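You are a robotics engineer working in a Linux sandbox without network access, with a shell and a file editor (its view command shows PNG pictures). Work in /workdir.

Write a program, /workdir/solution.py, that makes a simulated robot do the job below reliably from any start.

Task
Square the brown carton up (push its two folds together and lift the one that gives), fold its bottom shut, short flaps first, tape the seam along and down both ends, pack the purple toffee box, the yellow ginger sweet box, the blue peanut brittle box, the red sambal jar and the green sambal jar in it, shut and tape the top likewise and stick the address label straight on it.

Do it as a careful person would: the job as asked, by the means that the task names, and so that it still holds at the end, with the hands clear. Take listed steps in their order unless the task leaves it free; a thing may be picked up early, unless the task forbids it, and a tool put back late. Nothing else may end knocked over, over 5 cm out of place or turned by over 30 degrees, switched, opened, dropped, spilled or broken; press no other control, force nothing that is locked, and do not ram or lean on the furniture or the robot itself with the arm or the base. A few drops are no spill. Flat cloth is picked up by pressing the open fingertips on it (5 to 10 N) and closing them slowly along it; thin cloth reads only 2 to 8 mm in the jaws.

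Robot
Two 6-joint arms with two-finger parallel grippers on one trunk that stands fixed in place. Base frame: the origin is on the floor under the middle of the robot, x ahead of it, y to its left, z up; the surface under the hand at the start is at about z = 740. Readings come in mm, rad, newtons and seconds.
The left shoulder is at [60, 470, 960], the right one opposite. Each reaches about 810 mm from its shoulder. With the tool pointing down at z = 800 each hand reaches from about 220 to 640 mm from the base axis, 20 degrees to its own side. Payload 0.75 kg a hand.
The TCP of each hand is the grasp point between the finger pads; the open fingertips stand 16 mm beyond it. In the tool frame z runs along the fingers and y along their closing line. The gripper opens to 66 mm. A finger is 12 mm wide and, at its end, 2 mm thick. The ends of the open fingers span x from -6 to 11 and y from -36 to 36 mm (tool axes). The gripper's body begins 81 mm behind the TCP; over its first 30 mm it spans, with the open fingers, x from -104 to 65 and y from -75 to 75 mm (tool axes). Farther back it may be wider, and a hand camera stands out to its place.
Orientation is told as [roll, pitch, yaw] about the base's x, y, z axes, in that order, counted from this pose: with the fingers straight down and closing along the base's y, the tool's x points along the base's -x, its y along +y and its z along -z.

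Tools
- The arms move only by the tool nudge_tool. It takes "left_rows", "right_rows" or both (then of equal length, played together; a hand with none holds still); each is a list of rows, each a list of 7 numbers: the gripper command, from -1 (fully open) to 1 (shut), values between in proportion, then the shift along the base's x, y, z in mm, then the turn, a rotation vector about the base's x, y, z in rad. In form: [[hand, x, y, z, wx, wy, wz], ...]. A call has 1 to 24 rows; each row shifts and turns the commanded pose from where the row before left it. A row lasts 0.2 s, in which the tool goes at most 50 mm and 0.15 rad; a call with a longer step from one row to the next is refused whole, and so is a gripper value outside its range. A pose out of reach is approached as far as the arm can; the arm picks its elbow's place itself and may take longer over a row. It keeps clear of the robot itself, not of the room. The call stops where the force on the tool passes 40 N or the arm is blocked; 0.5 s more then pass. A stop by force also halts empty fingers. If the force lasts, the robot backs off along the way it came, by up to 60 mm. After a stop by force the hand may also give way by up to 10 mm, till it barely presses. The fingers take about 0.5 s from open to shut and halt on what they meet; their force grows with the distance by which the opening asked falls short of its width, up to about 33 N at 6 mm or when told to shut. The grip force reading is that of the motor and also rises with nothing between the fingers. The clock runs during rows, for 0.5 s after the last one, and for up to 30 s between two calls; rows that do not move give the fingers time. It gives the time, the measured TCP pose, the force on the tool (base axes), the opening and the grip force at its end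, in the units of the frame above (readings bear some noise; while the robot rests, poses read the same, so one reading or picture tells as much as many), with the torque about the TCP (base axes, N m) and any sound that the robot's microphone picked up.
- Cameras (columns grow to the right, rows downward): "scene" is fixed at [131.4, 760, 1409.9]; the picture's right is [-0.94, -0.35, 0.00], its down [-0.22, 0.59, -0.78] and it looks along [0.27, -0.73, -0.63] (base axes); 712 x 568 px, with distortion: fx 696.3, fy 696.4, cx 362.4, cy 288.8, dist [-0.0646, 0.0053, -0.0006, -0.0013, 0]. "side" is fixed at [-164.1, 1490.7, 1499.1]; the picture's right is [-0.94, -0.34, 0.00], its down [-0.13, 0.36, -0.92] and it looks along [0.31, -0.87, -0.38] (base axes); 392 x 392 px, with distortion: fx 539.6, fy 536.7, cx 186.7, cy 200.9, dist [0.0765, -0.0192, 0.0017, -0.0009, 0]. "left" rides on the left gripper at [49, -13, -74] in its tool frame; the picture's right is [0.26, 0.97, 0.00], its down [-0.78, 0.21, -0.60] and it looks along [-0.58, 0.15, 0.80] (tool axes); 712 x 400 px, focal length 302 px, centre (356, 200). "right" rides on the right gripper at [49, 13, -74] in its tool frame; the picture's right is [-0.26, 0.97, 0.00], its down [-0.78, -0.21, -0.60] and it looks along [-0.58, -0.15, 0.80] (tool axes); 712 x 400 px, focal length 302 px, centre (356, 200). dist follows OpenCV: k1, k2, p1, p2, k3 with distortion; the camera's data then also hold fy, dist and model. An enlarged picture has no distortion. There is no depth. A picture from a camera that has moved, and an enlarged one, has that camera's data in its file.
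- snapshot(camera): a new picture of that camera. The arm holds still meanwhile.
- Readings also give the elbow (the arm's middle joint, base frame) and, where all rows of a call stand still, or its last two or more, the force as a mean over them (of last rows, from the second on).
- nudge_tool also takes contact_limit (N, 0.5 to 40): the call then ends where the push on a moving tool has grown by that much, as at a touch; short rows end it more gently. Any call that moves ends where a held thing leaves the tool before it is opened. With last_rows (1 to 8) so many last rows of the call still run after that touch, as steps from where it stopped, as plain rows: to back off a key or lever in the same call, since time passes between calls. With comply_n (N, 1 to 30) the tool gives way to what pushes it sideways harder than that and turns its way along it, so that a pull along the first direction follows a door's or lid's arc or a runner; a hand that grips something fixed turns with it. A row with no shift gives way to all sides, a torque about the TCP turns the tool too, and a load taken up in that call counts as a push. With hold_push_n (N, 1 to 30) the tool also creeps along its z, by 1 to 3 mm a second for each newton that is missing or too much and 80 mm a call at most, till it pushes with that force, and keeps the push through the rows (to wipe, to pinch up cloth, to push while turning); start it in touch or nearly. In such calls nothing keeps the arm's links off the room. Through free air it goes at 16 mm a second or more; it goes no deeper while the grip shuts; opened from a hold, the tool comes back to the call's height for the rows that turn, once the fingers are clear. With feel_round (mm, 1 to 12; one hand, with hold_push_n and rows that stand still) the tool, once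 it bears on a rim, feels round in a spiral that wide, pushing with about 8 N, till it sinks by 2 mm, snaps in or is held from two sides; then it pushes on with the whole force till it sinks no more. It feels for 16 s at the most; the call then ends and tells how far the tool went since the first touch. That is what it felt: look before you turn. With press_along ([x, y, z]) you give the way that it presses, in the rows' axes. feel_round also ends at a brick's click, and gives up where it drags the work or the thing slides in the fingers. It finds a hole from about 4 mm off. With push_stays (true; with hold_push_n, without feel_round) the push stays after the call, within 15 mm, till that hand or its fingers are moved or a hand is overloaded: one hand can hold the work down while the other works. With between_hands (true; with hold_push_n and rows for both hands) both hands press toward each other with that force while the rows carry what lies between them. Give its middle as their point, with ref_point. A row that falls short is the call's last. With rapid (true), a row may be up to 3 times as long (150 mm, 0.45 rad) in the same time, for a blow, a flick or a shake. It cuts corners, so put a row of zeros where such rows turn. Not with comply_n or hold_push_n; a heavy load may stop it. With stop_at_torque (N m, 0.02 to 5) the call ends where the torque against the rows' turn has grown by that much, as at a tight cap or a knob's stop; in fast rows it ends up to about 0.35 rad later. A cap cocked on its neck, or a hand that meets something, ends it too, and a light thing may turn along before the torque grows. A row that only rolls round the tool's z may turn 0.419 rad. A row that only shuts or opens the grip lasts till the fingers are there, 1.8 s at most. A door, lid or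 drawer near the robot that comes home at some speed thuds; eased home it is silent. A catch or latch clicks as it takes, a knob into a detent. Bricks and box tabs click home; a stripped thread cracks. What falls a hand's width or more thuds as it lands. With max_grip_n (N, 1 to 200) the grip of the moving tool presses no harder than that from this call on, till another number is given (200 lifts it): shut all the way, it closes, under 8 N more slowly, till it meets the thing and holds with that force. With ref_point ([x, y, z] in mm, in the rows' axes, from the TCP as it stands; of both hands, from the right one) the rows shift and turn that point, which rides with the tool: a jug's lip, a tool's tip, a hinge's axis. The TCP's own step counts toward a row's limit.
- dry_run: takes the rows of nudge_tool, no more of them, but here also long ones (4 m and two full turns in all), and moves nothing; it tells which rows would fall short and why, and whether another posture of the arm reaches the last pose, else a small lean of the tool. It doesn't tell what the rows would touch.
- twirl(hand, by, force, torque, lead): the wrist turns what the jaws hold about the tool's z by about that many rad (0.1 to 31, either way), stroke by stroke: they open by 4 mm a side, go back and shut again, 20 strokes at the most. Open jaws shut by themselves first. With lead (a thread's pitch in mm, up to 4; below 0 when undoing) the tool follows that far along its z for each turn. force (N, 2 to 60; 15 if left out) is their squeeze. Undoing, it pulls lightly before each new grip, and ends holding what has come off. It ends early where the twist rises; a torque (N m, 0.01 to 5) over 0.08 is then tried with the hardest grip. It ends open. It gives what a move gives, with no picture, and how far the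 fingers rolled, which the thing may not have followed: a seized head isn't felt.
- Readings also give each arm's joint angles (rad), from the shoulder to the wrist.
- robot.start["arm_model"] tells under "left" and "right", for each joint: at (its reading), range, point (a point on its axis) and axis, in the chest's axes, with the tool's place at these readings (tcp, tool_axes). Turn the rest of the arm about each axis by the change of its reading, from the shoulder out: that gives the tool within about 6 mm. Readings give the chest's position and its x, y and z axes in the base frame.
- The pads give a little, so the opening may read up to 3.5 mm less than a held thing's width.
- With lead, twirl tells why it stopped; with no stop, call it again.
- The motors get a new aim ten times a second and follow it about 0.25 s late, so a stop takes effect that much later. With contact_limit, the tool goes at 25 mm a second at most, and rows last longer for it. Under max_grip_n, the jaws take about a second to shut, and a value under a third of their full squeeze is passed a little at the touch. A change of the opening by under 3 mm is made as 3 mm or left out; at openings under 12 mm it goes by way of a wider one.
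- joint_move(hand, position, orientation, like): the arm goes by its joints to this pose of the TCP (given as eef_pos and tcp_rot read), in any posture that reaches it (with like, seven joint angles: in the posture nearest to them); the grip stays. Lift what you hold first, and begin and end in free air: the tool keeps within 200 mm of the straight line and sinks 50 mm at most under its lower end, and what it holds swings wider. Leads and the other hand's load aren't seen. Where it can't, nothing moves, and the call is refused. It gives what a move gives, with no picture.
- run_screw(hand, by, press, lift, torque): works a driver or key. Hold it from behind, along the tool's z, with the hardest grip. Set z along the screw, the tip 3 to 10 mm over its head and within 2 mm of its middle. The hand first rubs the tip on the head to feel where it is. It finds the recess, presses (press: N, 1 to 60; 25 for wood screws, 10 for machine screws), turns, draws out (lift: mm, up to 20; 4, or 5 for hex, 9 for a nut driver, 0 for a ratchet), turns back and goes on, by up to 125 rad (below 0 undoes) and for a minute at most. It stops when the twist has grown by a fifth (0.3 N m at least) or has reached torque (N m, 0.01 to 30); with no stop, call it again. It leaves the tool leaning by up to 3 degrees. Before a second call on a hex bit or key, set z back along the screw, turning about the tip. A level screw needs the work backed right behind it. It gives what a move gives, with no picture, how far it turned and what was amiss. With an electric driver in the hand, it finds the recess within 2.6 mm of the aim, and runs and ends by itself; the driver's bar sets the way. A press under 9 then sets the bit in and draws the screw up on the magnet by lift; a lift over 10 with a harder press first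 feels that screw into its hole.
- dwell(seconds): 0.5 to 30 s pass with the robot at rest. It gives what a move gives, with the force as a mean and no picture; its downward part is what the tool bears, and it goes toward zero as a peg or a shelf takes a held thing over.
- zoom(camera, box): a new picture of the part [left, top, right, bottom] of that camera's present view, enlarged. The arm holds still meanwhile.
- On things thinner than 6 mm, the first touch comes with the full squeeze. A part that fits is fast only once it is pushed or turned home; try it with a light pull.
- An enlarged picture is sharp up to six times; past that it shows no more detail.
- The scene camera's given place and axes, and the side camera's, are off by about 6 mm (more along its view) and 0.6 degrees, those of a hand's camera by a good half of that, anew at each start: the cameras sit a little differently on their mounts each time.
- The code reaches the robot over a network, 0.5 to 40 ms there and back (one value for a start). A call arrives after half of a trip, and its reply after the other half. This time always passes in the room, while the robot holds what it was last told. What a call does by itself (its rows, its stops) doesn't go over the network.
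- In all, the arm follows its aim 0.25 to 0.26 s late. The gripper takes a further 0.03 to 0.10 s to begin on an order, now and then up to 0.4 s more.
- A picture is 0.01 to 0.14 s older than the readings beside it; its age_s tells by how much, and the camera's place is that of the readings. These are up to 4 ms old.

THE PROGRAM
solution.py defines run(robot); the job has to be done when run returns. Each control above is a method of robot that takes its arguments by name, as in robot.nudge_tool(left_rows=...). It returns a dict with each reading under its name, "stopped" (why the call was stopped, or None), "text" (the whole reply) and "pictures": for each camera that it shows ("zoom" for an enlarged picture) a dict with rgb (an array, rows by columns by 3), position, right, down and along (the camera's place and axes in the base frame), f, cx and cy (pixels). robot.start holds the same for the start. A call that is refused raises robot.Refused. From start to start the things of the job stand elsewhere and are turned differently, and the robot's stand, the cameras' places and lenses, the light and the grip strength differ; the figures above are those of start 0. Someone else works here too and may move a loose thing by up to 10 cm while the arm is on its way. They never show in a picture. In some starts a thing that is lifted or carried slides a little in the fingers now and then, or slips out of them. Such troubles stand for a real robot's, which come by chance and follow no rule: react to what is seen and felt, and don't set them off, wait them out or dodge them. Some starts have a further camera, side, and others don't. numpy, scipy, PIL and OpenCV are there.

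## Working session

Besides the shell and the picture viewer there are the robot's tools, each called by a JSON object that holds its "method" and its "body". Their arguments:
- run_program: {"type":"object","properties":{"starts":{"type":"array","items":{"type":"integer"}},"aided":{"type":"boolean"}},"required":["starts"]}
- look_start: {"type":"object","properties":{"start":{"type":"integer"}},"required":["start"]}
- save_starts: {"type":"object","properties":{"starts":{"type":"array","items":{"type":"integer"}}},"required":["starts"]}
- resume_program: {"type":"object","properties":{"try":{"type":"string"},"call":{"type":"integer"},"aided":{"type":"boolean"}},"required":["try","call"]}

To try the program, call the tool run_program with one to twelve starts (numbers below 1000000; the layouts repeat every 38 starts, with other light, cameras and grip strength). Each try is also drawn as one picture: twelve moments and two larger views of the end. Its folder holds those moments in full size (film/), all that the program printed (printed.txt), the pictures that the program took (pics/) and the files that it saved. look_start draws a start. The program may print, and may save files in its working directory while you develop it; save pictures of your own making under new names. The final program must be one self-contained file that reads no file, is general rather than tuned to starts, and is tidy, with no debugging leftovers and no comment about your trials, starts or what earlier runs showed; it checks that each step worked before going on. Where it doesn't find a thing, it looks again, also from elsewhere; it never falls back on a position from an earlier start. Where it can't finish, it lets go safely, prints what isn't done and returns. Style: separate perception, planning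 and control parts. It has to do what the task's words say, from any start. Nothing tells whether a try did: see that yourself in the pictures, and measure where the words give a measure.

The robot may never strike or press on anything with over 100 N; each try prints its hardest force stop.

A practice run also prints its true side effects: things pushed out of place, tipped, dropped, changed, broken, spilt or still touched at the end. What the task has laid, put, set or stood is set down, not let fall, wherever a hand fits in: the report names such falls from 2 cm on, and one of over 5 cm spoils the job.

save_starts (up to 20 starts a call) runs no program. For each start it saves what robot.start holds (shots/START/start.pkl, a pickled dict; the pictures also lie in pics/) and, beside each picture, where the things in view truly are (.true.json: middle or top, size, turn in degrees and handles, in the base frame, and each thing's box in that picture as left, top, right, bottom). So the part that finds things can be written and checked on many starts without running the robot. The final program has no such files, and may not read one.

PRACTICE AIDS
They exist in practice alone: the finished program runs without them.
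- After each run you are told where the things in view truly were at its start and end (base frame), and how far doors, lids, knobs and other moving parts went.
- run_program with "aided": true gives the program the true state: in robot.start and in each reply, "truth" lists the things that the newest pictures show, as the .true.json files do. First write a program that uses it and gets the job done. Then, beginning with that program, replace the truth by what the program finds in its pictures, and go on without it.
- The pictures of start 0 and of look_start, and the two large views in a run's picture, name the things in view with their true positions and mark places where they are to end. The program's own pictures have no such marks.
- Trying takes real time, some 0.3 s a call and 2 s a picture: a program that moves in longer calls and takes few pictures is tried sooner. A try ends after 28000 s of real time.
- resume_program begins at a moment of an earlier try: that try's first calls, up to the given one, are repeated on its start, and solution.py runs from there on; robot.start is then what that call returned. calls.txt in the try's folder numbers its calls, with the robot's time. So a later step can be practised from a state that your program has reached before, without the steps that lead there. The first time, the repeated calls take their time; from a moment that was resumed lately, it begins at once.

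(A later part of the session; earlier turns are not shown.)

```bash
cd /workdir; cat src/22_models.py; sed -n 95,175p src/24_carton.py
```

```text
def liking(**weights):
    """How much each colour class speaks for a thing. What isn't named speaks against it, but for DARK."""
    return np.array([{"dark": 0, **weights}.get(name, -1) for name in COLOURS], np.float32)


class Evidence:
    """Pictures, weighed for one kind of thing."""

    def __init__(self, views, weights):
        self.views, self.weights = views, weights
        self.maps = [weights[view.colours] for view in views]

    def score(self, parts):
        total = 0.0
        for view, weights in zip(self.views, self.maps):
            window, mask = view.outline(parts)
            if mask.size:
                total += cv2.mean(weights[window], mask)[0] * cv2.countNonZero(mask)
        return total

    def support(self, parts):
        """How many pixels within the outlines speak for the thing, and their share of those that tell anything."""
        seen = np.concatenate([weights[window][mask > 0] for weights, (window, mask)
                               in zip(self.maps, (view.outline(parts) for view in self.views))] + [[]])
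        pro, contra = seen[seen > 0].sum(), -seen[seen < 0].sum()
        return pro, pro / (pro + contra + 1)


def best_values(score, start, steps, stiffness=0.0, rounds=2):
    """The values near `start` that score best; `stiffness` holds them near it."""
    start, steps = np.asarray(start, float), np.asarray(steps, float)
    x = np.zeros(len(start))
    for size in 0.5 ** np.arange(rounds):
        simplex = x + size * np.vstack([np.zeros(len(x)), np.eye(len(x))])
        x = minimize(lambda v: np.sum(stiffness * v ** 2) - score(start + v * steps), x, method="Nelder-Mead",
                     options=dict(initial_simplex=simplex, xatol=0.04, fatol=np.inf, maxfev=60 * len(x),
                                  adaptive=len(x) > 4)).x
    return start + x * steps


def slab(centre, size):
    return np.tile(box_corners(size) + centre, (3, 1))


def drum(centre, diameter, height):
    ring = np.array([heading(a) for a in np.arange(12) * np.pi / 6]) * diameter * 0.512
    return np.vstack([ring - Z * height / 2, ring + Z * height / 2]) + centre


class Thing:
    """A rigid thing on the table. Each of its layers is a list of convex solids with the colours to be seen there."""

    lies, lookalike = False, None

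    def __init__(self, name, size, layers, period=np.pi, middle=0.0):
        self.name, self.size, self.period, self.middle = name, vec(*size), period, middle
        self.layers = [(np.array(solids), weights) for solids, weights in layers]
        self.place, self.yaw, self.level, self.score = None, 0.0, TABLE, 0.0

    @property
    def round(self):
        return self.period == 0

    @property
    def pose(self):
        return self.place, rot_z(self.yaw)

    def block(self):
        return Block(self.place + Z * self.size[2] / 2, self.size, self.yaw)

    def _parts(self, solids, values):
        return solids @ rot_z(0.0 if self.round else values[2]).T + at_height(values, self.level)

    def _guesses(self, views, region):
        (x0, y0), (x1, y1) = region
        grid = np.stack(np.meshgrid(np.arange(x0, x1, 5.0), np.arange(y0, y1, 5.0), [self.level + self.size[2] - 2]), -1)[:, :, 0]
        votes = np.array([self.layers[0][1][view.colours_at(grid)] for view in views])
        votes = np.where(votes > 0, 3 * votes ** 2, votes).sum(axis=0) / ((votes != 0).sum(axis=0) + 1)
        near, around = (cv2.GaussianBlur(np.maximum(votes, 0).astype(np.float32), (0, 0), self.size[:2].min() / k) for k in (16, 7))
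        votes = near - around
        if self.lookalike and self.lookalike.place is not None:
            votes[self.lookalike.block().distance(grid.reshape(-1, 3)).reshape(votes.shape) < 15] = -np.inf
        for _ in range(6):
            peak = grid[np.unravel_index(votes.argmax(), votes.shape)]
            votes[np.linalg.norm(grid - peak, axis=2) < self.size[:2].min() * 0.6] = -np.inf
            yield self._turns(peak, 15 * DEG)

    def _turns(self, middle, step):
        yaws = [0.0] if self.round else np.arange(0, self.period, step)
        return [vec(*(middle - heading(yaw) * self.middle)[:2], yaw) for yaw in yaws]

    def locate(self, views, region=None):
        """Looks for the thing within a region (least and greatest x and y) or near its place; tells whether it is there."""
        region = region or (self.place[:2] - 135, self.place[:2] + 135)
        layers = [(Evidence(views, weights), solids) for solids, weights in self.layers]

        def score(values):
            return sum(evidence.score(self._parts(solids, values)) for evidence, solids in layers)

        def refined(guess):
            return best_values(score, guess, (10, 10, 0.15))

        guesses = sorted((max(group, key=score) for group in self._guesses(views, region)), key=score)[-3:]
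        best = max(map(refined, guesses + ([] if self.place is None else [vec(*self.place[:2], self.yaw)])), key=score)
        best = max(best, refined(max(self._turns(flat(best) + heading(best[2]) * self.middle, 5 * DEG), key=score)), key=score)
        pixels, share = self.found = layers[0][0].support(self._parts(layers[0][1], best))
        if pixels < 150 or share < 0.55:
            return False
        self.place, self.score = at_height(best, self.level), score(best)
        self.yaw = 0.0 if self.round else self.yaw + wrap(best[2] - self.yaw, self.period)
        return True


RIVALS = dict(purple=-0.5, yellow=-0.5, blue=-0.5, red=-0.3, green=-0.3)


class Box(Thing):
    """A small box. On its side it looks much the same; its width between the fingers tells how it rests."""

    def __init__(self, name, size):
        colour = name.split()[0]
        self.colour = COLOURS.index(colour)
        body = [slab(Z * size[2] / 2, size)], liking(**{**RIVALS, colour: 1}, white=0, other=0, card=-0.5, cloth=-0.6,
                                                      orange=0.7 if colour == "yellow" else -1)
        print_on_top = [slab(Z * size[2], vec(*size) * (0.9, 0.58, 0))], liking(white=0.5, other=0.2, card=0)
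        super().__init__(name, size, [body, print_on_top])

    def tumble(self):
        self.size[1:] = sorted(self.size[1:], reverse=True)

    def examine(self, views):
        return self.locate(views)

    def fits(self, width):
        if abs(width + 1 - self.size[2]) < 4:
            self.size = self.size[[0, 2, 1]]
        return abs(width + 1 - self.size[1]) < 4.5


class Jar(Thing):
    """A jar that stands or, after a fall, lies with its x toward the lid."""

    def __init__(self, name):
        colour = name.split()[0]
        lid = [drum(Z * 52, 51, 16)], liking(**{**RIVALS, colour: 1}, white=-0.5, other=-0.5)
        whole = liking(**{**RIVALS, "yellow": 0, colour: 1}, white=0.3, other=0.2, card=-0.6)
        super().__init__(name, (51, 51, 60), [lid], period=0)
        self.colour, self.standing = COLOURS.index(colour), (self.size, self.period, self.layers)
        self.outlines = (Thing(name, (51, 51, 60), [([drum(Z * 30, 50, 60)], whole)], period=0),
                         Thing(name, (60, 51, 51), [([drum(0 * Z, 50, 60) @ rot_y(np.pi / 2).T + Z * 25.5], whole)]))

    @property
    def lies(self):
        return not self.round

    def stand(self):
        self.size, self.period, self.layers = self.standing

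    def tumble(self):
        lying = self.outlines[1]
        self.size, self.period, self.layers = lying.size, lying.period, lying.layers

    def examine(self, views):
        """Tells from close pictures whether the jar stands or lies, and at which end the lid is: that is the brighter one."""
        for outline in self.outlines:
            outline.place, outline.level, outline.score = self.place, self.level, 0.0
            outline.locate(views)
        DEV.say('outlines', [(round(o.score), o.place.round(), round(o.yaw / DEG), np.round(o.found, 2)) for o in self.outlines])
        if self.outlines[0].score > self.outlines[1].score:
            self.stand()
            return self.locate(views)
        self.tumble()
        if not self.locate(views):
            return False
        self.yaw = max(self.yaw, self.yaw + np.pi, key=lambda yaw: sum(self._glow(view, yaw) for view in views))
        DEV.say('glow', [[round(self._glow(view, yaw)) for view in views] for yaw in (self.yaw, self.yaw + np.pi)], self.yaw / DEG)
        return True

    def _glow(self, view, yaw):
        """How bright the jar's colour is round the end that points toward the yaw."""
        normals = np.array([mix(Z, heading(yaw + np.pi / 2), a) for a in np.linspace(-1.5, 1.5, 15)])
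        points = self.place + Z * 25.5 + normals * 25 + heading(yaw) * np.arange(19.0, 29, 2)[:, None, None]
        seen = (normals @ unit(view.place - self.place) > 0.3) & (view.colours_at(points) == self.colour)
        return float(((view.rgb_at(points).max(axis=2) / 100.0) ** 2 * seen).sum()) * view.focal[0] / norm(view.place - self.place)

    def fits(self, width):
        return abs(width + 1 - self.size[1]) < 4.5


def make_goods():
    return [Box("purple toffee box", (105, 48, 32)), Box("yellow ginger sweet box", (85, 50, 30)),
            Box("blue peanut brittle box", (95, 45, 35)), Jar("red sambal jar"), Jar("green sambal jar")]


def make_gun():
    body = [slab((-88, -17, 29), (132, 25, 24)), drum(vec(35, 9, 29), 109, 48)], liking(red=1, orange=1, card=0.5, other=0)
    red = [slab((-88, -17, 29), (132, 25, 24)), drum(vec(35, 9, 54), 74, 1)], liking(red=1, other=0)
    return Thing("tape gun", (307, 125, 58), [body, red], 2 * np.pi, 35.0)


GUN_GRIP, ROLLER, ROLLER_RADIUS = vec(-44, -17, 24), vec(141, -50, 29), 12.0


def gun_seat(pitch, forward=0.0, upward=0.0):
    """The pose of the tape gun in the frame of the tool that holds its handle at this pitch."""
    axes = frame(mix(-Z, X, pitch), y=-Y).T
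    return -axes @ (GUN_GRIP + (forward, 0, upward)), axes


def find_gun_seat(gun, views, tool):
    """How the gun has settled between the fingers."""
    layers = [(Evidence(views, weights), solids) for solids, weights in
              ((gun.layers[0][0], liking(red=1, orange=1, card=0, other=0)), gun.layers[1])]

    def parts(solids, values):
        place, axes = chained(tool, gun_seat(*values))
        return solids @ axes.T + place

    best = best_values(lambda v: sum(e.score(parts(solids, v)) for e, solids in layers), (45 * DEG, 0, 0), (0.08, 4, 3), 30.0, 3)
    pixels, share = layers[0][0].support(parts(layers[0][1], best))
    DEV.say('seat', best[0] / DEG, best[1:], pixels, share)
    if pixels < 5000 or share < 0.8:
        raise Trouble("the tape gun is not in the hand as it should be")
    return gun_seat(*best)


def find_roller(view, gun, axes):
    """By how much, along the given axes, the roller and the tape that runs to it are seen beside where they should be."""
    evidence = Evidence([view], liking(orange=1, card=0.7, red=0.7, other=-0.3, dark=-0.2))
    band = np.vstack([slab(point, (2, 2, 48))[:12] for point in (ROLLER - (9, 6, 0), ROLLER + (-36, 36, 0))])
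    parts = np.array([drum(ROLLER, 22, 48), band]) @ gun[1].T + gun[0]
    starts = [vec(across, up) for across in range(-24, 25, 6) for up in (-6, 0, 6)]

    def score(values):
        return evidence.score(parts + axes @ values)

    best = best_values(score, max(starts, key=score), (3, 3), 3.0)
    pixels, share = evidence.support(parts + axes @ best)
    DEV.say('roller', best, pixels, share)
    return best if share > 0.8 and pixels > 500 else np.zeros(2)


def make_label():
    sheet = [slab(Z * 75, (76, 114, 0))], liking(white=1, other=0, red=0, dark=-0.1)
    inner, outer = ([slab(Z * 75, (76 + rim, 114 + rim, 0))] for rim in (6, 50))
    white = 3.0 * (np.arange(len(COLOURS)) == WHITE)
    return Thing("address label", (76, 114, 75), [sheet, (inner, white), (outer, -white)])


def shows_label(views, sheet):
    """Tells whether the views show white paper within the outline of a sheet."""
    pixels, share = Evidence(views, liking(white=1, other=0, red=0)).support(sheet[None])
    DEV.say('sheet', pixels, share, [np.round(Evidence([v], liking(white=1, other=0, red=0)).support(sheet[None]), 2) for v in views])
    return pixels > 150 and share > 0.4


def make_blank():
    """The carton as it lies flat; its x runs from the left fold to the right one."""
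    return Thing("flat carton", (410, 271, 12), [([slab(Z * 6, (412, 270, 9))], liking(card=1, orange=0.3, red=0))])


def find_table(views):
    """The least and greatest x and y of the table's top."""
    xs, ys = np.arange(60, 1000, 5.0), np.arange(-1000, 1000, 5.0)
    grid = np.stack(np.meshgrid(xs, ys, [TABLE], indexing="ij"), -1)[:, :, 0]
    seen = np.array([view.colours_at(grid) for view in views])
    top = cv2.morphologyEx(((seen == CLOTH).sum(axis=0) > 0.5 * (seen != DARK).sum(axis=0)).astype(np.uint8),
                           cv2.MORPH_OPEN, np.ones((3, 3), np.uint8))
    rows, columns = np.nonzero(top.sum(axis=1) > 20)[0], np.nonzero(top.sum(axis=0) > 20)[0]
    if not len(rows) or not len(columns):
        raise Trouble("the table was not seen")
    return vec(xs[rows[0]], ys[columns[0]]), vec(xs[rows[-1]], ys[columns[-1]])


class Workplace:
    """What is known of the table and the things on it."""

    def __init__(self):
        self.goods, self.gun, self.label, self.blank = make_goods(), make_gun(), make_label(), make_blank()
        self.piece = {thing.name.split()[0]: thing for thing in self.goods}
        self.low = self.high = self.clutter = self.carton = None
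        for thing in self.goods:
            thing.lookalike = self.gun

    @property
    def things(self):
        return [self.gun, self.label] + self.goods + [self.blank] * (self.carton is None)

    def find(self, views, things):
        """Looks all over the table; returns the things that were not found."""
        return [thing for thing in things if not thing.locate(views, (self.low, self.high))]

    def note_clutter(self, points, views):
        """Keeps those points above the table that belong to no known thing, and through which the table is not seen."""
        seen = np.array([view.colours_at(points) for view in views])
        points = points[(seen == CLOTH).sum(axis=0) < 0.3 * (seen != DARK).sum(axis=0)]
        points = points[(points[:, 2] > TABLE + 15) & (points[:, :2] > self.low).all(axis=1) & (points[:, :2] < self.high).all(axis=1)]
        points = points[np.min([thing.block().distance(points) for thing in self.things], axis=0) > 25]
        if len(points) > 4:
            points = points[cKDTree(points).query(points, 4)[0][:, 3] < 45]
            self.clutter = Cloud(np.vstack([points, points * (1, 1, 0.5) + Z * TABLE / 2])) if len(points) else None

    def level_at(self, point):
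        """The height of what a thing rests on there: the table, the flat carton or the floor of the open one."""
        if self.carton is None:
            return TABLE + 12 * (self.blank.block().distance(at_height(point, TABLE + 6)[None])[0] < 0)
        return FLOOR if (np.abs((point - self.carton.centre) @ self.carton.axes)[:2] < (HALF_LENGTH, HALF_WIDTH)).all() else TABLE

    def feeder(self):
        """The label with the feeder that holds it out toward the robot."""
        return Block(self.label.place + self.behind_label() * 14 + Z * 38, (120, 142, 76), self.label.yaw)

    def behind_label(self):
        along = heading(self.label.yaw + np.pi / 2)
        return along * np.sign(along[0])

    def obstacles(self, *but):
        things = [thing.block() for thing in self.things if thing not in but and thing is not self.label]
        others = [self.feeder() if self.label not in but else None, self.clutter, self.carton if self.carton not in but else None]
        return [TABLE_BLOCK] + STAND + things + [other for other in others if other is not None]

    def around(self, thing):
        """What a hand that takes the thing or sets it down keeps clear of."""
        return self.obstacles(thing, self.blank)[1:]
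        return variant(values).rated(evidence)

    def rated(self, evidence):
        pixels, self.share = evidence.support(self.parts())
        self.score = evidence.score(self.parts()) * (pixels > 3000 and self.share > 0.85)
        return self

    def rolled(self, angle, about, shift=0.0):
        """The carton with its far end turned up by the angle."""
        other = self.changed()
        other.centre, other.axes = shifted(turned(self.pose, rot(-self.axes[:, 1] * angle), about), shift)
        return other

    @property
    def roll(self):
        """The angle by which the far end has been turned up from upright."""
        return np.arctan2(self.axes[:, 2] @ cross(Z, self.axes[:, 1]), self.axes[2, 2])

    def resting(self, roll):
        """The carton on the table at this roll."""
        other = self.rolled(roll - self.roll, self.at(*BALANCE))
        other.centre[2] += TABLE - other.parts()[..., 2].min()
        return other

    def settled(self, lying):
        """The open carton on the table, on a long wall or on its lower flaps."""
        height = BOARD + HALF_WIDTH if lying else FLAP + HALF_HEIGHT
        return Carton(at_height(self.centre, TABLE + height), rot_z(self.yaw) @ rot(X * lying * np.pi / 2), self.corner)

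    def swung(self, views):
        """The carton that hangs between the hands, turned until its outline suits the views."""
        evidence, along = Evidence(views, CARD_LIKING), cross(self.axes[:, 1], Z)

        def variant(values):
            return self.rolled(values[0], self.at(*BALANCE), along * values[1] + Z * values[2])

        def score(values):
            return evidence.score(variant(values).parts())

        start = max((vec(angle * DEG, 0, 0) for angle in range(0, 360, 10)), key=score)
        return variant(best_values(score, start, (0.1, 5, 5), 30.0)).rated(evidence)

    def holds(self, thing, view):
        """Tells whether a view from above shows the thing's colour through the opening."""
        window, mask = view.outline(np.array([slab(Z * HALF_HEIGHT, (2 * HALF_LENGTH - 10, 2 * HALF_WIDTH - 10, 0))]) @ self.axes.T + self.centre)
        DEV.say('holds', (view.colours[window][mask > 0] == thing.colour).sum())
        return (view.colours[window][mask > 0] == thing.colour).sum() > 300

    def grid(self, along, across, up):
        """Points of the carton's frame in rows and columns; one of the coordinates is a single number."""
        return self.centre + np.stack(np.meshgrid(along, across, up, indexing="ij"), -1).squeeze() @ self.axes.T

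    def bare_faces(self, near, far):
        """Where views of the two ends show no tape: on the near wall (-1), the top (0) or the far wall (1)."""
        top = np.max([redness(view, self.grid(np.arange(-108, 109, 6.0), ACROSS_TAPE, TOP)) for view in (near, far)], axis=0)
        walls = {end: redness(view, self.grid(END * end, ACROSS_TAPE, vec(14, 18, 32, 36)).swapaxes(0, 1))
                 for end, view in ((-1, near), (1, far))}
        DEV.say('tape', np.round(top * 100).astype(int), {k: np.round(v * 100) for k, v in walls.items()})
        return [face for face, red in {0: top, **walls}.items() if np.maximum(red[1:], red[:-1]).min() < 0.06]

    def right_way_up(self, views):
        """Upright and upside down, the carton with a taped bottom has the same outline; the tape tells them apart."""
        if abs(self.axes[2, 2]) < 0.9:
            return self
        bottom = self.resting(np.pi).grid(np.arange(-108, 109, 6.0), ACROSS_TAPE, -TOP)
        DEV.say('twin', [round(np.median(redness(view, bottom)), 2) for view in views])
        return self.resting(np.pi * (max(np.median(redness(view, bottom)) for view in views) > 0.075))

    def on_seam(self, view):
        """The carton moved sideways and turned so that its seam is where a view from close above shows it."""
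        along, across = np.arange(-100, 116, 2.0), np.arange(-36, 36, 0.5)
        grid = self.grid(along, across, TOP)
        shade = np.log(view.rgb_at(grid).mean(axis=2) + 10)
        card = np.isin(view.colours_at(grid), (CARD, ORANGE))
        ridge = np.minimum(np.roll(shade, 7, 1), np.roll(shade, -7, 1)) - shade
        ridge = cv2.blur(np.clip(ridge, 0, 0.5) * np.roll(card, 9, 1) * np.roll(card, -9, 1), (3, 1))
        lines = [(offset, slope) for offset in np.arange(-16, 16, 0.5) for slope in np.arange(-0.1, 0.1, 0.004)]
        scores = [ridge[np.arange(len(along)), np.searchsorted(across, offset + slope * along - 0.25)].mean() for offset, slope in lines]
        offset, slope = lines[int(np.argmax(scores))]
        DEV.say('seam', offset, slope / DEG, max(scores))
        return self.changed(self.axes[:, 1] * offset, slope) if max(scores) > 0.05 else self
```

```bash
cd /workdir; cat src/20_perception.py | sed -n 1,100p; grep -n "class LabelHand" -A42 src/32_hands.py; grep -n "def label_ways" -A18 src/3*.py; grep -n "def dragging_ways" -A18 src/3*.py
```

```text
# ======================================================================================================
# Perception
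# ======================================================================================================

COLOURS = ("dark", "other", "cloth", "card", "white", "purple", "yellow", "blue", "red", "green", "orange")
DARK, OTHER, CLOTH, CARD, WHITE, PURPLE, YELLOW, BLUE, RED, GREEN, ORANGE = range(len(COLOURS))


def hues(rgb, blur=0.7):
    """Hue in degrees, strength and value up to 255."""
    hue, strength, value = cv2.split(cv2.cvtColor(cv2.GaussianBlur(rgb.astype(np.float32), (0, 0), blur), cv2.COLOR_RGB2HSV))
    return hue, strength * 255, value


def white_balance(views):
    """Gains for red, green and blue that make the robot's black about neutral and give brown card its usual hue."""
    pixels = np.vstack([cv2.blur(view.rgb, (5, 5))[::3, ::3].reshape(-1, 3) for view in views]) + 0.5
    ratios = pixels / pixels[:, 1:2]
    black = (pixels.min(axis=1) > 0.7 * pixels.max(axis=1)) & (pixels[:, 1] > 25) & (pixels[:, 1] < 80)
    gains = np.median(ratios[black], axis=0) ** -0.55 if black.sum() > 300 else np.ones(3)
    hue, strength, value = (part.ravel() for part in hues((pixels * gains)[:, None], 0.01))
    card = (hue > 24) & (hue < 48) & (strength > 70) & (strength < 165) & (value > 80) & (value < 245)
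    if card.sum() > 300:
        red, _, blue = np.median(ratios[card], axis=0) * gains
        gains[0] *= np.clip((blue + (1 - blue) * 60 / 35) / red, 0.95, 1.05)
    return gains


def sort_colours(rgb):
    """The colour class of each pixel. DARK is the robot or deep shade, CLOTH the table's top."""
    hue, strength, value = hues(rgb)
    bluish = (hue > 180) & (hue < 240) & (strength > 30)
    lit = bluish & (value > 110)
    usual_hue, usual = (np.median(hue[lit]), np.median(strength[lit])) if lit.sum() > 20000 else (206, 100)
    classes = [(DARK, (value < 42) | (value < 120) & (strength * value < 22 * 255)),
               (BLUE, bluish & (hue > usual_hue + 3) & (strength > usual + 15)
                & (5 * (hue - usual_hue) + strength - usual > 75)),
               (CLOTH, bluish),
               (WHITE, (strength < 42) & (value > 140)),
               (PURPLE, (hue >= 250) & (hue < 320) & (strength > 45)),
               (GREEN, (hue > 85) & (hue < 160) & (strength > 65)),
               (YELLOW, (hue > 42) & (hue < 68) & (strength > 80)),
               (RED, ((hue > 345) | (hue < 9)) & (strength > 120)),
               (ORANGE, (hue > 22) & (hue <= 42) & (strength > 172)),
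               (CARD, (hue > 23) & (hue <= 42) & (strength > 66))]
    return np.select([where for _, where in classes], [name for name, _ in classes], OTHER).astype(np.uint8)


class View:
    """A picture without distortion, and the place of its camera."""

    def __init__(self, picture, source, arm=None, gains=1.0):
        self.source, self.q = source, None if arm is None else arm.q.copy()
        self.rgb = np.ascontiguousarray(picture["rgb"], np.uint8)
        self.focal = vec(picture["f"], picture.get("fy") or picture["f"])
        self.centre = vec(picture["cx"], picture["cy"]) - 0.5
        if picture.get("dist") is not None:
            lens = np.array([[self.focal[0], 0, self.centre[0]], [0, self.focal[1], self.centre[1]], [0, 0, 1]])
            self.rgb = cv2.undistort(self.rgb, lens, np.asarray(picture["dist"], float))
        axes = np.column_stack([picture["right"], picture["down"], picture["along"]])
        self.told = np.asarray(picture["position"], float), Rotation.from_matrix(axes).as_matrix()
        self.place, self.axes = self.told
        self.colours = sort_colours(self.rgb * gains)

    def corrected(self, errors, arm=None):
        """The camera's pose, given its errors: shift and turn on its mount, then the zeros of the arm's joints."""
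        place, axes = self.told
        if arm is not None:
            read, true = arm.read_pose(self.q), arm.read_pose(self.q + errors[6:])
            change = true[1] @ read[1].T
            place, axes = true[0] + change @ (place - read[0]), change @ axes
        return place + axes @ errors[:3], axes @ rot(errors[3:6])

    def project(self, points):
        """Pixels and depths of points."""
        local = (points - self.place) @ self.axes
        return self.centre + self.focal * local[..., :2] / np.maximum(local[..., 2:], 1.0), local[..., 2]

    def colours_at(self, points):
        """The colour class that is seen toward each point; DARK outside the picture."""
        pixels, depth = self.project(points)
        size = np.array(self.colours.shape[::-1])
        inside = (depth > 30) & ((pixels >= 0) & (pixels <= size - 1)).all(axis=-1)
        pixels = np.clip(np.round(pixels), 0, size - 1).astype(int)
        return np.where(inside, self.colours[pixels[..., 1], pixels[..., 0]], DARK)

    def rgb_at(self, grid):
        """The picture as it falls on a grid of points."""
        return cv2.remap(self.rgb, self.project(grid)[0].astype(np.float32), None, cv2.INTER_LINEAR)

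    def outline(self, parts):
        """The part of the picture around convex solids (an array of their corners), and their mask in it."""
        local = (parts - self.place) @ self.axes
        if local[..., 2].min() < 15:
            local = [cut_at_depth(part, 15) for part in local if part[:, 2].max() > 15]
        pixels = [self.centre + self.focal * part[:, :2] / part[:, 2:] for part in local]
        every = np.vstack(pixels + [np.full((0, 2), 0.0)])
        low = np.maximum(every.min(axis=0, initial=1e4), 0).astype(int)
        high = np.minimum(every.max(axis=0, initial=-1) + 2, self.colours.shape[::-1]).astype(int)
        mask = np.zeros(np.maximum(high - low, 0)[::-1], np.uint8)
163:class LabelHand:
164-    """Poses of the tool that pinches one end of the label, which hangs from the fingertips by its free length."""
165-
166-    PITCH, DROOP, BITE, FREE = 35 * DEG, 12 * DEG, 12.0, 102.0
167-
168-    def __init__(self, turn, flip):
169-        self.axes = frame(mix(X, -Z, self.PITCH), y=Z * flip) @ rot_y(turn * DEG)
170-
171-    def pose(self, tip, onward, steeper=0):
172-        return placed(tip, frame(Z, x=onward) @ rot_y(steeper * DEG) @ self.axes, TIP)
173-
174-    def taking(self, label, onward):
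175-        at = self.pose(label.place + Z * (label.size[2] + 3) - onward * (label.size[1] / 2 - self.BITE), onward)
176-        return [shifted(at, -onward * 35), at]
177-
178-    def laying(self, end, onward):
179-        """From above the place, by way of the free end's first touch at `end`, until the label lies flat."""
180-        arc = [end + mix(-onward, Z, angle) * (self.FREE - 2) for angle in np.linspace(self.PITCH + self.DROOP, 3 * DEG, 7)]
181-        return [self.pose(tip, onward) for tip in [arc[0] + Z * 40, arc[0] + Z * 12] + arc]
182-
183-    def sheet(self, tool):
184-        """Where the middle of the label hangs from the tool."""
185-        return (slab(X * 55, (70, 60, 0)) @ rot_y(self.PITCH + self.DROOP).T @ self.axes + TIP) @ tool[1].T + tool[0]
186-
187-    def load(self):
188-        return np.array([(*(TIP + self.axes.T @ (mix(X, -Z, self.PITCH + self.DROOP) * r)), 40) for r in (30, 80)])
189-
190-
191-def label_ways(place):
192-    """Ways, as (cost, [before, at], hand), to the end of the label that sticks out of the feeder."""
193-    return [(abs(turn) / 25, hand.taking(place.label, place.behind_label()), hand) for turn in (0, 15, -15, 30, -30)
194-            for flip in (1, -1) for hand in [LabelHand(turn, flip)]]
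195-
196-
197-WORK_PLACES = [vec(x, y, TABLE) for x, y in ((405, -90), (390, -80), (375, -70), (390, -45), (372, -45), (360, -25))]
198-WORK_YAW = -38 * DEG
199-
200-
201-def choose_work_place(place):
202-    """The first place for shutting the carton at which the tape gun and the hand that takes the label have room."""
203-    def room(point):
204-        carton = Carton(point + Z * (HALF_HEIGHT + BOARD), rot_z(WORK_YAW), np.pi / 2).changed(upper=np.pi / 2, lower=np.pi / 2)
205-        gun = np.array([carton.at(along, across, -20) for along in (124, 170, 215) for across in (-40, 0, 40)])
src/32_hands.py:191:def label_ways(place):
src/32_hands.py-192-    """Ways, as (cost, [before, at], hand), to the end of the label that sticks out of the feeder."""
src/32_hands.py-193-    return [(abs(turn) / 25, hand.taking(place.label, place.behind_label()), hand) for turn in (0, 15, -15, 30, -30)
src/32_hands.py-194-            for flip in (1, -1) for hand in [LabelHand(turn, flip)]]
src/32_hands.py-195-
src/32_hands.py-196-
src/32_hands.py-197-WORK_PLACES = [vec(x, y, TABLE) for x, y in ((405, -90), (390, -80), (375, -70), (390, -45), (372, -45), (360, -25))]
src/32_hands.py-198-WORK_YAW = -38 * DEG
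src/32_hands.py-199-
src/32_hands.py-200-
src/32_hands.py-201-def choose_work_place(place):
src/32_hands.py-202-    """The first place for shutting the carton at which the tape gun and the hand that takes the label have room."""
src/32_hands.py-203-    def room(point):
src/32_hands.py-204-        carton = Carton(point + Z * (HALF_HEIGHT + BOARD), rot_z(WORK_YAW), np.pi / 2).changed(upper=np.pi / 2, lower=np.pi / 2)
src/32_hands.py-205-        gun = np.array([carton.at(along, across, -20) for along in (124, 170, 215) for across in (-40, 0, 40)])
src/32_hands.py-206-        hand = max(min(hand_clearance(pose, 40, [carton]) for pose in poses) for _, poses, _ in label_ways(place))
src/32_hands.py-207-        return min(place.feeder().distance(gun).min(), hand - 15, 15)
src/32_hands.py-208-
src/32_hands.py-209-    return max(WORK_PLACES, key=room)
src/30_planning.py:197:def dragging_ways(arm, track):
src/30_planning.py-198-    """Ways, as (cost, [above, ...], None), of a fingertip on its half of the flat carton along a track of (place, yaw)."""
src/30_planning.py-199-    for lean, inward, ahead in itertools.product((5, 20, 30, 40, 50), (0, 35), (0, 30, 45)):
src/30_planning.py-200-        spots = [centre + rot_z(yaw) @ vec((135 - inward) * arm.sign, ahead, 12) for centre, yaw in track]
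src/30_planning.py-201-        axes = leaning(np.arctan2(*(arm.shoulder - spots[3])[1::-1]), -lean * DEG)
src/30_planning.py-202-        yield abs(lean - 20) / 60 + (inward + ahead) / 100, [placed(p, axes, TIP) for p in [spots[0] + Z * 85] + spots], None
src/30_planning.py-203-
src/30_planning.py-204-
src/30_planning.py-205-def in_the_way(thing, zones):
src/30_planning.py-206-    outline = np.array([(x, y, 0) for x in (-0.5, 0, 0.5) for y in (-0.5, 0, 0.5)]) * thing.size * (0.85 if thing.round else 1)
src/30_planning.py-207-    return min(zone.distance(thing.place + outline @ rot_z(thing.yaw).T).min() for zone in zones)
src/30_planning.py-208-
src/30_planning.py-209-
src/30_planning.py-210-def parking_places(thing, place, shoulder, zones):
src/30_planning.py-211-    """Free places (cost, point, yaw) for a piece of goods outside the zones, the best first."""
src/30_planning.py-212-    others = [other.block() for other in place.goods if other is not thing] + [place.clutter] * (place.clutter is not None)
src/30_planning.py-213-    yaws, places = (np.pi, np.pi * 3 / 4) if thing.lies else (0, np.pi / 2), []
src/30_planning.py-214-    for x, y in itertools.product(np.arange(place.low[0], 640, 15), np.arange(250, place.high[1], 15)):
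src/30_planning.py-215-        point = vec(x, y, TABLE)
```

```bash
cd /workdir; cat src/56_tape.py; sed -n 120,200p dev/wrap.py; cat dev/s.sh; cat dev/lab.py
```

```text
    def grip_gun(self, seat):
        """Shuts the fingers on the tape gun's handle, so that it has this seat; returns the tool's pose, or None if it missed."""
        rig, right, gun = self.rig, self.right, self.place.gun
        right.open_to(66)
        at, before = chained(gun.pose, inverse(seat)), gun.place
        rig.go(right, best_way(right, [(0, [shifted(at, Z * 75), at], None)])[2], self.place.obstacles(), 20)
        rig.settle(right, within=4, tries=1)
        if not gun.locate([self.eyes.look("right"), self.eyes.look("scene")]):
            return self.find_again(gun, right)
        if norm(gun.place - before) > 12:
            return None
        at = chained(gun.pose, inverse(seat))
        rig.line({right: shifted(at, Z * 30)})
        rig.settle(right, within=2.5, tries=2)
        rig.line({right: at}, 15)
        rig.settle(right, within=2, tries=2)
        rig.set_fingers({right: 0})
        DEV.say('gun', right.width, right.miss)
        if abs(right.width - 23) < 4:
            return at
        self.let_gun_go(at)

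    def let_gun_go(self, at):
        self.rig.set_fingers({self.right: 66})
        self.rig.line({self.right: shifted(at, Z * 75)})

    def shift_gun(self, shift):
        """Moves the tape gun a little with the upright hand, which needs less room than the leaning one."""
        rig, right, gun = self.rig, self.right, self.place.gun
        at = self.grip_gun(chained((0 * Z, rot_z(np.pi)), gun_seat(0.0, 8)))
        if at:
            rig.follow({right: [shifted(at, Z * 4), shifted(at, shift + Z * 4), shifted(at, shift)]}, 6)
            rig.settle(right, within=3, tries=2)
            gun.place, self.gun_shift = gun.place + shift, self.gun_shift + shift
            self.let_gun_go(shifted(at, shift))

    def take_gun(self):
        """Takes hold of the tape gun; where it lies too near the robot's stand for that, shifts it first."""
        for _ in range(6):
            room = hand_clearance(chained(self.place.gun.pose, inverse(gun_seat(40 * DEG))), 66, STAND)
            if room < 8:
                self.shift_gun(X * (16 - room))
            elif self.grip_gun(gun_seat(40 * DEG)):
                self.gun_hand = GunHand(self.right, gun_seat(46 * DEG))
                return
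        raise Trouble("the tape gun could not be picked up")

    def put_gun_back(self):
        rig, right, gun = self.rig, self.right, self.place.gun
        at = self.gun_hand.lying(gun)
        rig.go(right, best_way(right, [(0, [shifted(at, Z * 65), at], None)])[2], self.place.obstacles(gun), 20, 25)
        rig.line({right: shifted(at, Z * 25)}, 20)
        rig.settle(right, within=4, tries=1)
        rig.line({right: shifted(at, -Z * 3)}, 8)
        right.unload()
        rig.follow({right: [at]})
        self.let_gun_go(at)

    def use_gun(self, bare):
        """Picks the tape gun up, makes a pass with it and puts it back. If it slips out, it is picked up anew."""
        rig, right, gun, home = self.rig, self.right, self.place.gun, None
        for _ in range(3):
            self.take_gun()
            gun.place, gun.yaw = home = home or (gun.place, gun.yaw)
            try:
                rig.line({right: shifted(right.aim, Z * 75)}, 15)
                if bare:
                    self.lay_tape(bare)
                bare = []
                return self.put_gun_back()
            except Slip:
                gun.place = at_height(right.where, TABLE)
                self.let_gun_go(right.now)
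                self.find_again(gun, right)
        raise Trouble("the tape gun does not stay in the hand")

    def bring_gun(self):
        """Holds the gun over the far end of the carton and looks where its roller is."""
        rig, right, gun, carton = self.rig, self.right, self.place.gun, self.place.carton
        start = GunHand(right, gun_seat(46 * DEG)).rolling(carton, 175, 80, -18)
        rig.go(right, best_way(right, [(0, [start], None)], tolerance=0.5)[2], self.place.obstacles(gun), 20, 25)
        rig.settle(right, within=5, tries=1)
        views = self.eyes.look_all()
        seat = find_gun_seat(gun, views, right.now)
        carton = self.place.carton = self.see_carton(views=views).on_seam(views[1])
        aside = find_roller(views[1], chained(right.now, seat), carton.axes[:, 1:])[0]
        self.gun_hand = GunHand(right, shifted(seat, right.now[1].T @ carton.axes[:, 1] * aside))
        DEV.seen()
        DEV.tp('bring')

    def anchor(self):
        rig, left = self.rig, self.left
        left.open_to(0)
        rig.go(left, best_way(left, [(0, [shifted(anchor_pose(self.place.carton), Z * 30)], None)])[2], self.place.obstacles(), 15)
        press_beside_seam(rig, self.place.carton)

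    def lay_tape(self, bare):
        for _ in range(3):
            self.bring_gun()
            taping = Taping(self.rig, self.place.carton, self.gun_hand, bare)
            try:
                return taping.run()
            except Astray:
                taping.lift()
        raise Trouble("the tape gun does not stay on the carton")

    def see_tape(self):
        """The faces on which tape is missing."""
        rig, carton, obstacles = self.rig, self.place.carton, self.place.obstacles()
        for arm, end in ((self.left, -1), (self.right, 1)):
            arm.open_to(66)
            rig.go(arm, best_way(arm, end_viewing_ways(arm, carton, end), obstacles, wanted=25)[2], obstacles, 20)
        rig.wait(0.5)
        views = self.eyes.look_all()
        return self.see_carton(views=views).bare_faces(*views[1:])
    f=[T[n] for n in FRESH if 'back' in n and 'flap' in n or 'front' in n and 'flap' in n];w=[T[n] for n in FRESH if 'wall' in n]
    if not f or not w or 'brown carton' not in FRESH: return print('  ?')
    s=vec(*f[0]['axis']);s*=np.sign(s@pose[1][:,0]);z=vec(*w[0]['axis']);z*=np.sign(z@pose[1][:,2]);R=frame(z,x=s);c=vec(*T['brown carton']['centre'])+R[:,1]*86.8
    p,A=j.left.now;tips=[(p+A@vec(2.5,k*34,16)-c)@R for k in (-1,1)]
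    print('  err',I(c-pose[0]),'rot',I(rotvec(R@pose[1].T)@pose[1]/DEG),'L',I(tips[0]),I(tips[1]),'R',I((j.right.where-c)@R),'F',I(j.left.force),I(j.right.force))
def pk(tag,thing):
    j=sol.JOB;snap('left' if tag=='out' else 'scene');T=TRUTH[thing.name];c=j.place.carton
    if tag in('slip','seen'): return print('  SLIP' if tag=='slip' else '  seen',thing.name,j.left.where if tag=='slip' else (thing.place,thing.size,round(thing.yaw/DEG)),T['centre'],T['yaw'],T['tilt'],thing.name in FRESH)
    I=lambda v:np.round(v).astype(int)
    print(' ',thing.name[:4],tag,local(j.left),f'w{j.left.width:.0f}',I((vec(*T['centre'])-c.centre)@c.axes),T['yaw'],T['tilt'],'' if thing.name in FRESH else '~',tcarton().split(' w')[0])

def zoomat(p,half=110,src='scene'):
    j=sol.JOB;v=j.eyes.look(src);px,d=v.project(p);h=half*v.focal[0]/d
    j.rig.robot.zoom(camera=src,box=[int(x) for x in np.clip((px[0]-h*1.2,px[1]-h,px[0]+h*1.2,px[1]+h),0,(711,567,711,567))])
def lb(tag):
    j=sol.JOB;r=j.right;I=lambda v:np.round(v).astype(int);zoomat(r.where+r.now[1][:,2]*30 if tag!='end' else j.place.carton.centre+Z*50);T=TRUTH['address label']
    print(' ',tag,'R',I(r.where),I(r.miss),I(r.force),f'w{r.width:.1f}',I(T['centre']),T['yaw'],T['tilt'],T['foot_top_z'],'' if 'address label' in FRESH else '~',I(TRUTH['label feeder']['centre']),news())
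def wallzoom(k=-1):
    c=sol.JOB.place.carton;zoomat(c.at(110*k,0,35),70)
#!/bin/bash
# s.sh RUN: one short summary per start
for d in /workdir/runs/$1_start*; do echo "--- $(basename $d): $(grep -E '^== ' $d/log.txt | awk '{printf "%s:%s ",$2,($3=="call"?$4:$3)}') $(grep -E '^== ' $d/log.txt | grep -o 'real [0-9]*' | tail -1)"; grep -E "^(FAIL|  SLIP|  seen|  \[[0-9]+\] +(stop|left|right))" $d/log.txt | sed 's/(the readings.*//; s/; the commanded.*//; s/out of reach, approached as far as the arm can//' | cut -c1-${2:-230} | tail -${3:-8}; done
from wrap import *
L=pickle.load(open('layouts.pkl','rb'))
def views_of(s):
    views,err,pts=pickle.load(open(f'sv{s}.pkl','rb'))
    gains={src:white_balance([v for v in views if v.source==src]) for src in ('scene',)+SIDES}
    for v in views:
        v.colours=sort_colours(v.rgb*gains[v.source])
    return views
import json,lib
class _A: pass
def pic(path,errors=None,gains=None):
    d=json.load(open(path[:-4]+'.json'));d['rgb']=cv2.imread(path)[...,::-1];src=path[:-4].split('_')[-1];a=None
    if src in SIDES:
        C=np.column_stack([d['right'],d['down'],d['along']]);R=Rotation.from_matrix(C@lib.CAMR[src].T).as_matrix();p=vec(*d['position'])-R@lib.CAMP[src]
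        k=Kinematics(src);S=k.solutions((p,R));a=_A();a.q=S[0] if S else vec(*WATCH[src])
        if not S or joint_margin(a.q)<0: a.q=k.nearest(np.clip(a.q,JOINT_LOW,JOINT_HIGH),(p,R))
    v=View(d,src,a,(gains or {}).get(src,1.0));v.name=path.split('/')[-1]
    if errors: v.place,v.axes=v.corrected(errors[src],Kinematics(src) if a else None)
    return v
def pics(run): return sorted([p for p in glob.glob(f'/workdir/runs/{run}/pics/*.png') if not p.split('/')[-1].startswith('000') and 'zoom' not in p and 'side' not in p],key=lambda p:int(p.split('/')[-1].split('_')[0]))
def job_of(run,step=None):
    f=glob.glob(f'/workdir/runs/{run}/st_{step or "*"}.pkl');return pickle.load(open(sorted(f)[0],'rb'))
def survey_of(run):
    j=job_of(run)[0];V=[pic(p,j.eyes.errors) for p in pics(run)[:27]]
    gains={src:white_balance([v for v in V if v.source==src]) for src in ('scene',)+SIDES}
    for v in V: v.gains=gains[v.source];v.colours=sort_colours(v.rgb*v.gains)
    return V
PAL=np.array([(0,0,0),(128,128,128),(120,200,255),(170,120,60),(255,255,255),(160,0,200),(255,255,0),(0,0,255),(255,0,0),(0,200,0),(255,140,0)],np.uint8)
def show(V,w=400,out='v.png'):
    ims=[]
    for v in V:
        for im in (v.rgb,PAL[v.colours]):
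            h=w*9//16;k=min(w/im.shape[1],h/im.shape[0]);im=cv2.resize(im,None,fx=k,fy=k,interpolation=cv2.INTER_AREA);o=np.zeros((h,w,3),np.uint8);o[:im.shape[0],:im.shape[1]]=im[:h,:w];ims.append(o)
    n=max(1,1600//w);ims+=[ims[0]*0]*(-len(ims)%n)
    cv2.imwrite('/workdir/dev/'+out,np.vstack([np.hstack(ims[i:i+n]) for i in range(0,len(ims),n)])[...,::-1])
```

```bash
cd /workdir; sed -n 140,156p runs/114_start74/calls.txt | cut -c1-420; grep -v '^  \(label\|seen\|outl\)' runs/114_start74/log.txt | cut -c1-250 | tail -12; echo; sed -n 105,111p runs/114_start73/calls.txt | cut -c1-300
```

```text
140 187.9 s nudge_tool
141 189.0 s nudge_tool
142 190.3 s nudge_tool
143 194.0 s nudge_tool
144 194.0 s snapshot
145 194.1 s snapshot
146 194.2 s snapshot
147 197.3 s nudge_tool
148 199.6 s nudge_tool
149 201.1 s nudge_tool
150 201.8 s nudge_tool
151 202.9 s nudge_tool
152 203.6 s joint_move
153 204.3 s joint_move
154 204.3 s snapshot
   label [ 625.1 -247.3  740. ] -84.38 (np.float64(17542.0), np.float64(0.9952568990141843))
   work [375. -70. 740.] [ 235. -730.] [940. 640.]
== survey call 59 sim 81 real 153 T[413, -6, 742] -103/0 w2~,2 B 0~ -0~ 0~ 0~ T 0 -0 0 0
== clear_room call 142 sim 190 real 307 T[400, 1, 742] -96/0 w2~,2 B 0~ -0 0~ 0 T 0~ -0 -0~ 0
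  [151] stopped in row 1 (right hand): the force on the tool passed its limit at 43 N (the readings are from after the stop); the commanded pose is now the measured one 
FAIL Touch('an arm could not go on: stopped in row 1 (right hand): the force on the tool passed its limit at 43 N (the readings are from after the stop); the command @ square_up:1984 > place_blank:1974 > press:1580 > follow:1549 > play:1512
== fail 153
T[402, 1, 742] -96/0 w2,2 B 0 -0 0~ 0 T 0 -0 -0~ 0~

105 151.4 s snapshot
106 155.3 s nudge_tool
107 158.2 s nudge_tool
108 159.2 s nudge_tool
109 159.9 s nudge_tool
110 160.6 s joint_move
111 162.6 s nudge_tool
```

```bash
cd /workdir; cat src/52_square.py; sed -n 1,60p src/30_planning.py | head -5; grep -n "^def \|^class " src/30_planning.py src/10_geometry.py src/32_hands.py
```

```text
    def square_up(self):
        """Pushes the folds together, lifts the one that gives and bends the creases on until they rest square."""
        for bite in (4.0, 5.0, 3.2, 4.4, 5.6):
            self.place_blank()
            hands = FoldHands(self.left, self.right, self.place.blank, bite)
            try:
                opened = self.open_blank(hands)
                if opened:
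                    self.bend_over(hands)
            except Touch:
                opened = False
                self.rig.line({arm: shifted(arm.now, Z * 70 + hands.u * 25 * arm.sign) for arm in self.rig.arms}, 15)
            self.left.point = self.right.point = TIP
            if opened:
                self.watch()
                self.see_carton(corner=True, reach=20)
                return
        raise Trouble("the flat carton would not open")

    def open_blank(self, hands):
        """The left fingertips are a stop for one fold; the right outer fingertip bites into the other and lifts it."""
        rig, left, right, u = self.rig, self.left, self.right, hands.u
        left.open_to(0)
        right.open_to(hands.GAP)
        a, b = self.place.blank.place - u * 216, self.place.blank.place + u * 218 + Z * 3.5
        for arm, pose in ((left, hands.stop(a + Z * 45)), (right, hands.lifter(b + Z * 45))):
            rig.go(arm, best_way(arm, [(0, [pose], None)])[2], self.place.obstacles(), 12)
        rig.line({left: hands.stop(a + Z * 14), right: hands.lifter(b + Z * 14)})
        rig.settle(left, right, within=2.5, tries=2)
        rig.follow({left: [hands.stop(a)], right: [hands.lifter(b)]})
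        rig.press({left: (-Z, 4.5), right: (-Z, 4.5)})
        a = left.where
        b = at_height(a + u * 412, right.where[2])
        rig.ease(left, right)
        span = 0.0
        for lift, newtons in ((0, 6), (0, 12), (0, 19), (10, 20), (22, 19), (40, 15), (60, 12), (78, 9)):
            rig.follow({left: [hands.stop(a)], right: [hands.lifter(b + Z * lift, hands.steep - lift / 8)]}, 6,
                       {left: (-Z, 6), right: (-u, newtons)}, {left: u * (newtons - 3), right: -Z * 5 * (lift == 0)})
            DEV.sq('l', lift, right.miss)
            span = span if lift else norm(right.where - left.where)
            if span < 394:
                break
        else:
            if norm(right.where - left.where) < span - 4.5:
                return True
            rig.follow({right: [hands.lifter(b + u * 4 + Z * 6)]}, 10)
        rig.line({arm: shifted(arm.now, Z * 70 + u * 15 * arm.sign) for arm in rig.arms})
        return False

    def bend_over(self, hands):
        """Raises the short walls and leans them well past upright, so that they spring back square."""
        rig, left, right, u = self.rig, self.left, self.right, hands.u
        a = left.where
        hinge = a + u * 2 * HALF_LENGTH + Z * BOARD
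        done = np.arctan2(right.where[2] - hinge[2], (right.where - hinge) @ u) / DEG
        rig.ease(left, right)
        for degrees in (43, 56, 68, 80, 90):
            arc = np.linspace(done, degrees, 3)[1:]
            shifts = [u * np.interp(t, (38, 86), (0, 115)) for t in arc]
            radial = mix(u, Z, degrees * DEG)
            rig.follow({right: [hands.on_arc(hinge + s, t) for t, s in zip(arc, shifts)],
                        left: [hands.stop(a + s + Z * np.interp(t, (30, 43), (2, 7)), np.interp(t, (40, 80), (52, 43)))
                               for t, s in zip(arc, shifts)]},
                       10, {right: (-radial, 8)}, {left: u * 8, right: cross(radial, hands.v) * degrees / 22})
            DEV.sq('a', degrees, right.miss)
            done = degrees
        hinge = at_height(left.where + u * 2 * HALF_LENGTH, hinge[2])
        for degrees in (96, 112):
            radial = mix(u, Z, degrees * DEG)
            rig.follow({right: [hands.on_arc(hinge, degrees)]}, 10, {right: (-radial, 15)}, {right: cross(radial, hands.v) * 5})
            if degrees < 100:
                rig.follow({left: [shifted(left.aim, Z * 15 - u * 50), shifted(left.aim, Z * 110 - u * 160)]}, 35)
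            DEV.sq('a', degrees, right.miss)
        for degrees in (124, 134, 134):
            rig.follow({right: [hands.on_arc(hinge, degrees)]}, 10, brace={right: -Z * 13})
            hinge = hinge - flat(right.miss)
            DEV.sq('a', degrees, right.miss)
        rig.wait(4)
        rig.follow({right: [hands.on_arc(hinge, t, more) for t, more in ((125, 2), (112, 6), (100, 12), (90, 25), (90, 90))]}, 12)
        self.place.carton = Carton(at_height(hinge - u * HALF_LENGTH, TABLE + BOARD + HALF_WIDTH),
                                   np.column_stack([u, Z, -hands.v]), np.pi / 2)

    def see_carton(self, guesses=None, views=None, **options):
        """Fits the carton, or the best of several guesses at how it rests, to new pictures."""
        views = views or self.eyes.look_all()
        for more in ({}, {"reach": 45}):
            best = max((guess.fitted(views, **{**options, **more}) for guess in guesses or [self.place.carton]), key=lambda c: c.score)
            if best.score > 0:
                self.place.carton = best
                DEV.seen()
                return best
        raise Trouble("the carton was not seen where it should be")
# ======================================================================================================
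# Planning
# ======================================================================================================

class Block:
src/30_planning.py:5:class Block:
src/30_planning.py:16:class Cloud:
src/30_planning.py:31:def hand_balls(gap):
src/30_planning.py:40:def hand_clearance(pose, gap, obstacles):
src/30_planning.py:46:def arm_balls(arm, q):
src/30_planning.py:54:def arm_clearance(arm, q, obstacles, other=None):
src/30_planning.py:64:def joint_distance(a, b):
src/30_planning.py:68:def plan_route(arm, goal, obstacles, other, wanted=35.0):
src/30_planning.py:100:def posture_for(arm, poses, tolerance=0.12):
src/30_planning.py:120:def best_way(arm, ways, obstacles=(), gap=66.0, wanted=12.0, tolerance=0.12):
src/30_planning.py:141:def leaning(yaw, lean):
src/30_planning.py:146:def viewing_ways(arm, point):
src/30_planning.py:154:def end_viewing_ways(arm, carton, end):
src/30_planning.py:165:def grasp_ways(thing, leans=LEANS):
src/30_planning.py:174:def raising_ways(jar):
src/30_planning.py:180:def can_reach(arm, ways, obstacles):
src/30_planning.py:188:def drawing_ways(arm, thing):
src/30_planning.py:197:def dragging_ways(arm, track):
src/30_planning.py:205:def in_the_way(thing, zones):
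src/30_planning.py:210:def parking_places(thing, place, shoulder, zones):
src/10_geometry.py:27:class Trouble(Exception):
src/10_geometry.py:31:class Touch(Trouble):
src/10_geometry.py:35:class Astray(Trouble):
src/10_geometry.py:39:class Slip(Trouble):
src/10_geometry.py:43:def vec(*values):
src/10_geometry.py:47:def norm(v):
src/10_geometry.py:51:def unit(v):
src/10_geometry.py:55:def flat(v):
src/10_geometry.py:59:def at_height(p, z):
src/10_geometry.py:63:def cross(a, b):
src/10_geometry.py:67:def wrap(angle, period=2 * np.pi):
src/10_geometry.py:71:def rot(v):
src/10_geometry.py:76:def rotvec(matrix):
src/10_geometry.py:80:def rot_y(a):
src/10_geometry.py:85:def rot_z(a):
src/10_geometry.py:90:def heading(yaw):
src/10_geometry.py:94:def mix(a, b, angle):
src/10_geometry.py:99:def frame(z, y=None, x=None):
src/10_geometry.py:108:def blend(a, b, t):
src/10_geometry.py:113:def shifted(pose, by):
src/10_geometry.py:117:def turned(pose, matrix, about):
src/10_geometry.py:121:def placed(point, axes, local):
src/10_geometry.py:126:def chained(pose, local):
src/10_geometry.py:131:def inverse(pose):
src/10_geometry.py:135:def box_corners(size):
src/10_geometry.py:145:class Kinematics:
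src/10_geometry.py:206:def joint_margin(q):
src/32_hands.py:1:class FoldHands:
src/32_hands.py:28:def flap_carrying(carton, point):
src/32_hands.py:42:class FlapHand:
src/32_hands.py:70:class GunHand:
src/32_hands.py:89:def anchor_pose(carton):
src/32_hands.py:95:class Clamp:
src/32_hands.py:114:def level_pose(point, across, roll=0.0):
src/32_hands.py:119:def rolling_pitch(roll):
src/32_hands.py:124:def way_to_rest(carton, roll):
src/32_hands.py:135:class Slot:
src/32_hands.py:163:class LabelHand:
src/32_hands.py:191:def label_ways(place):
src/32_hands.py:201:def choose_work_place(place):
```

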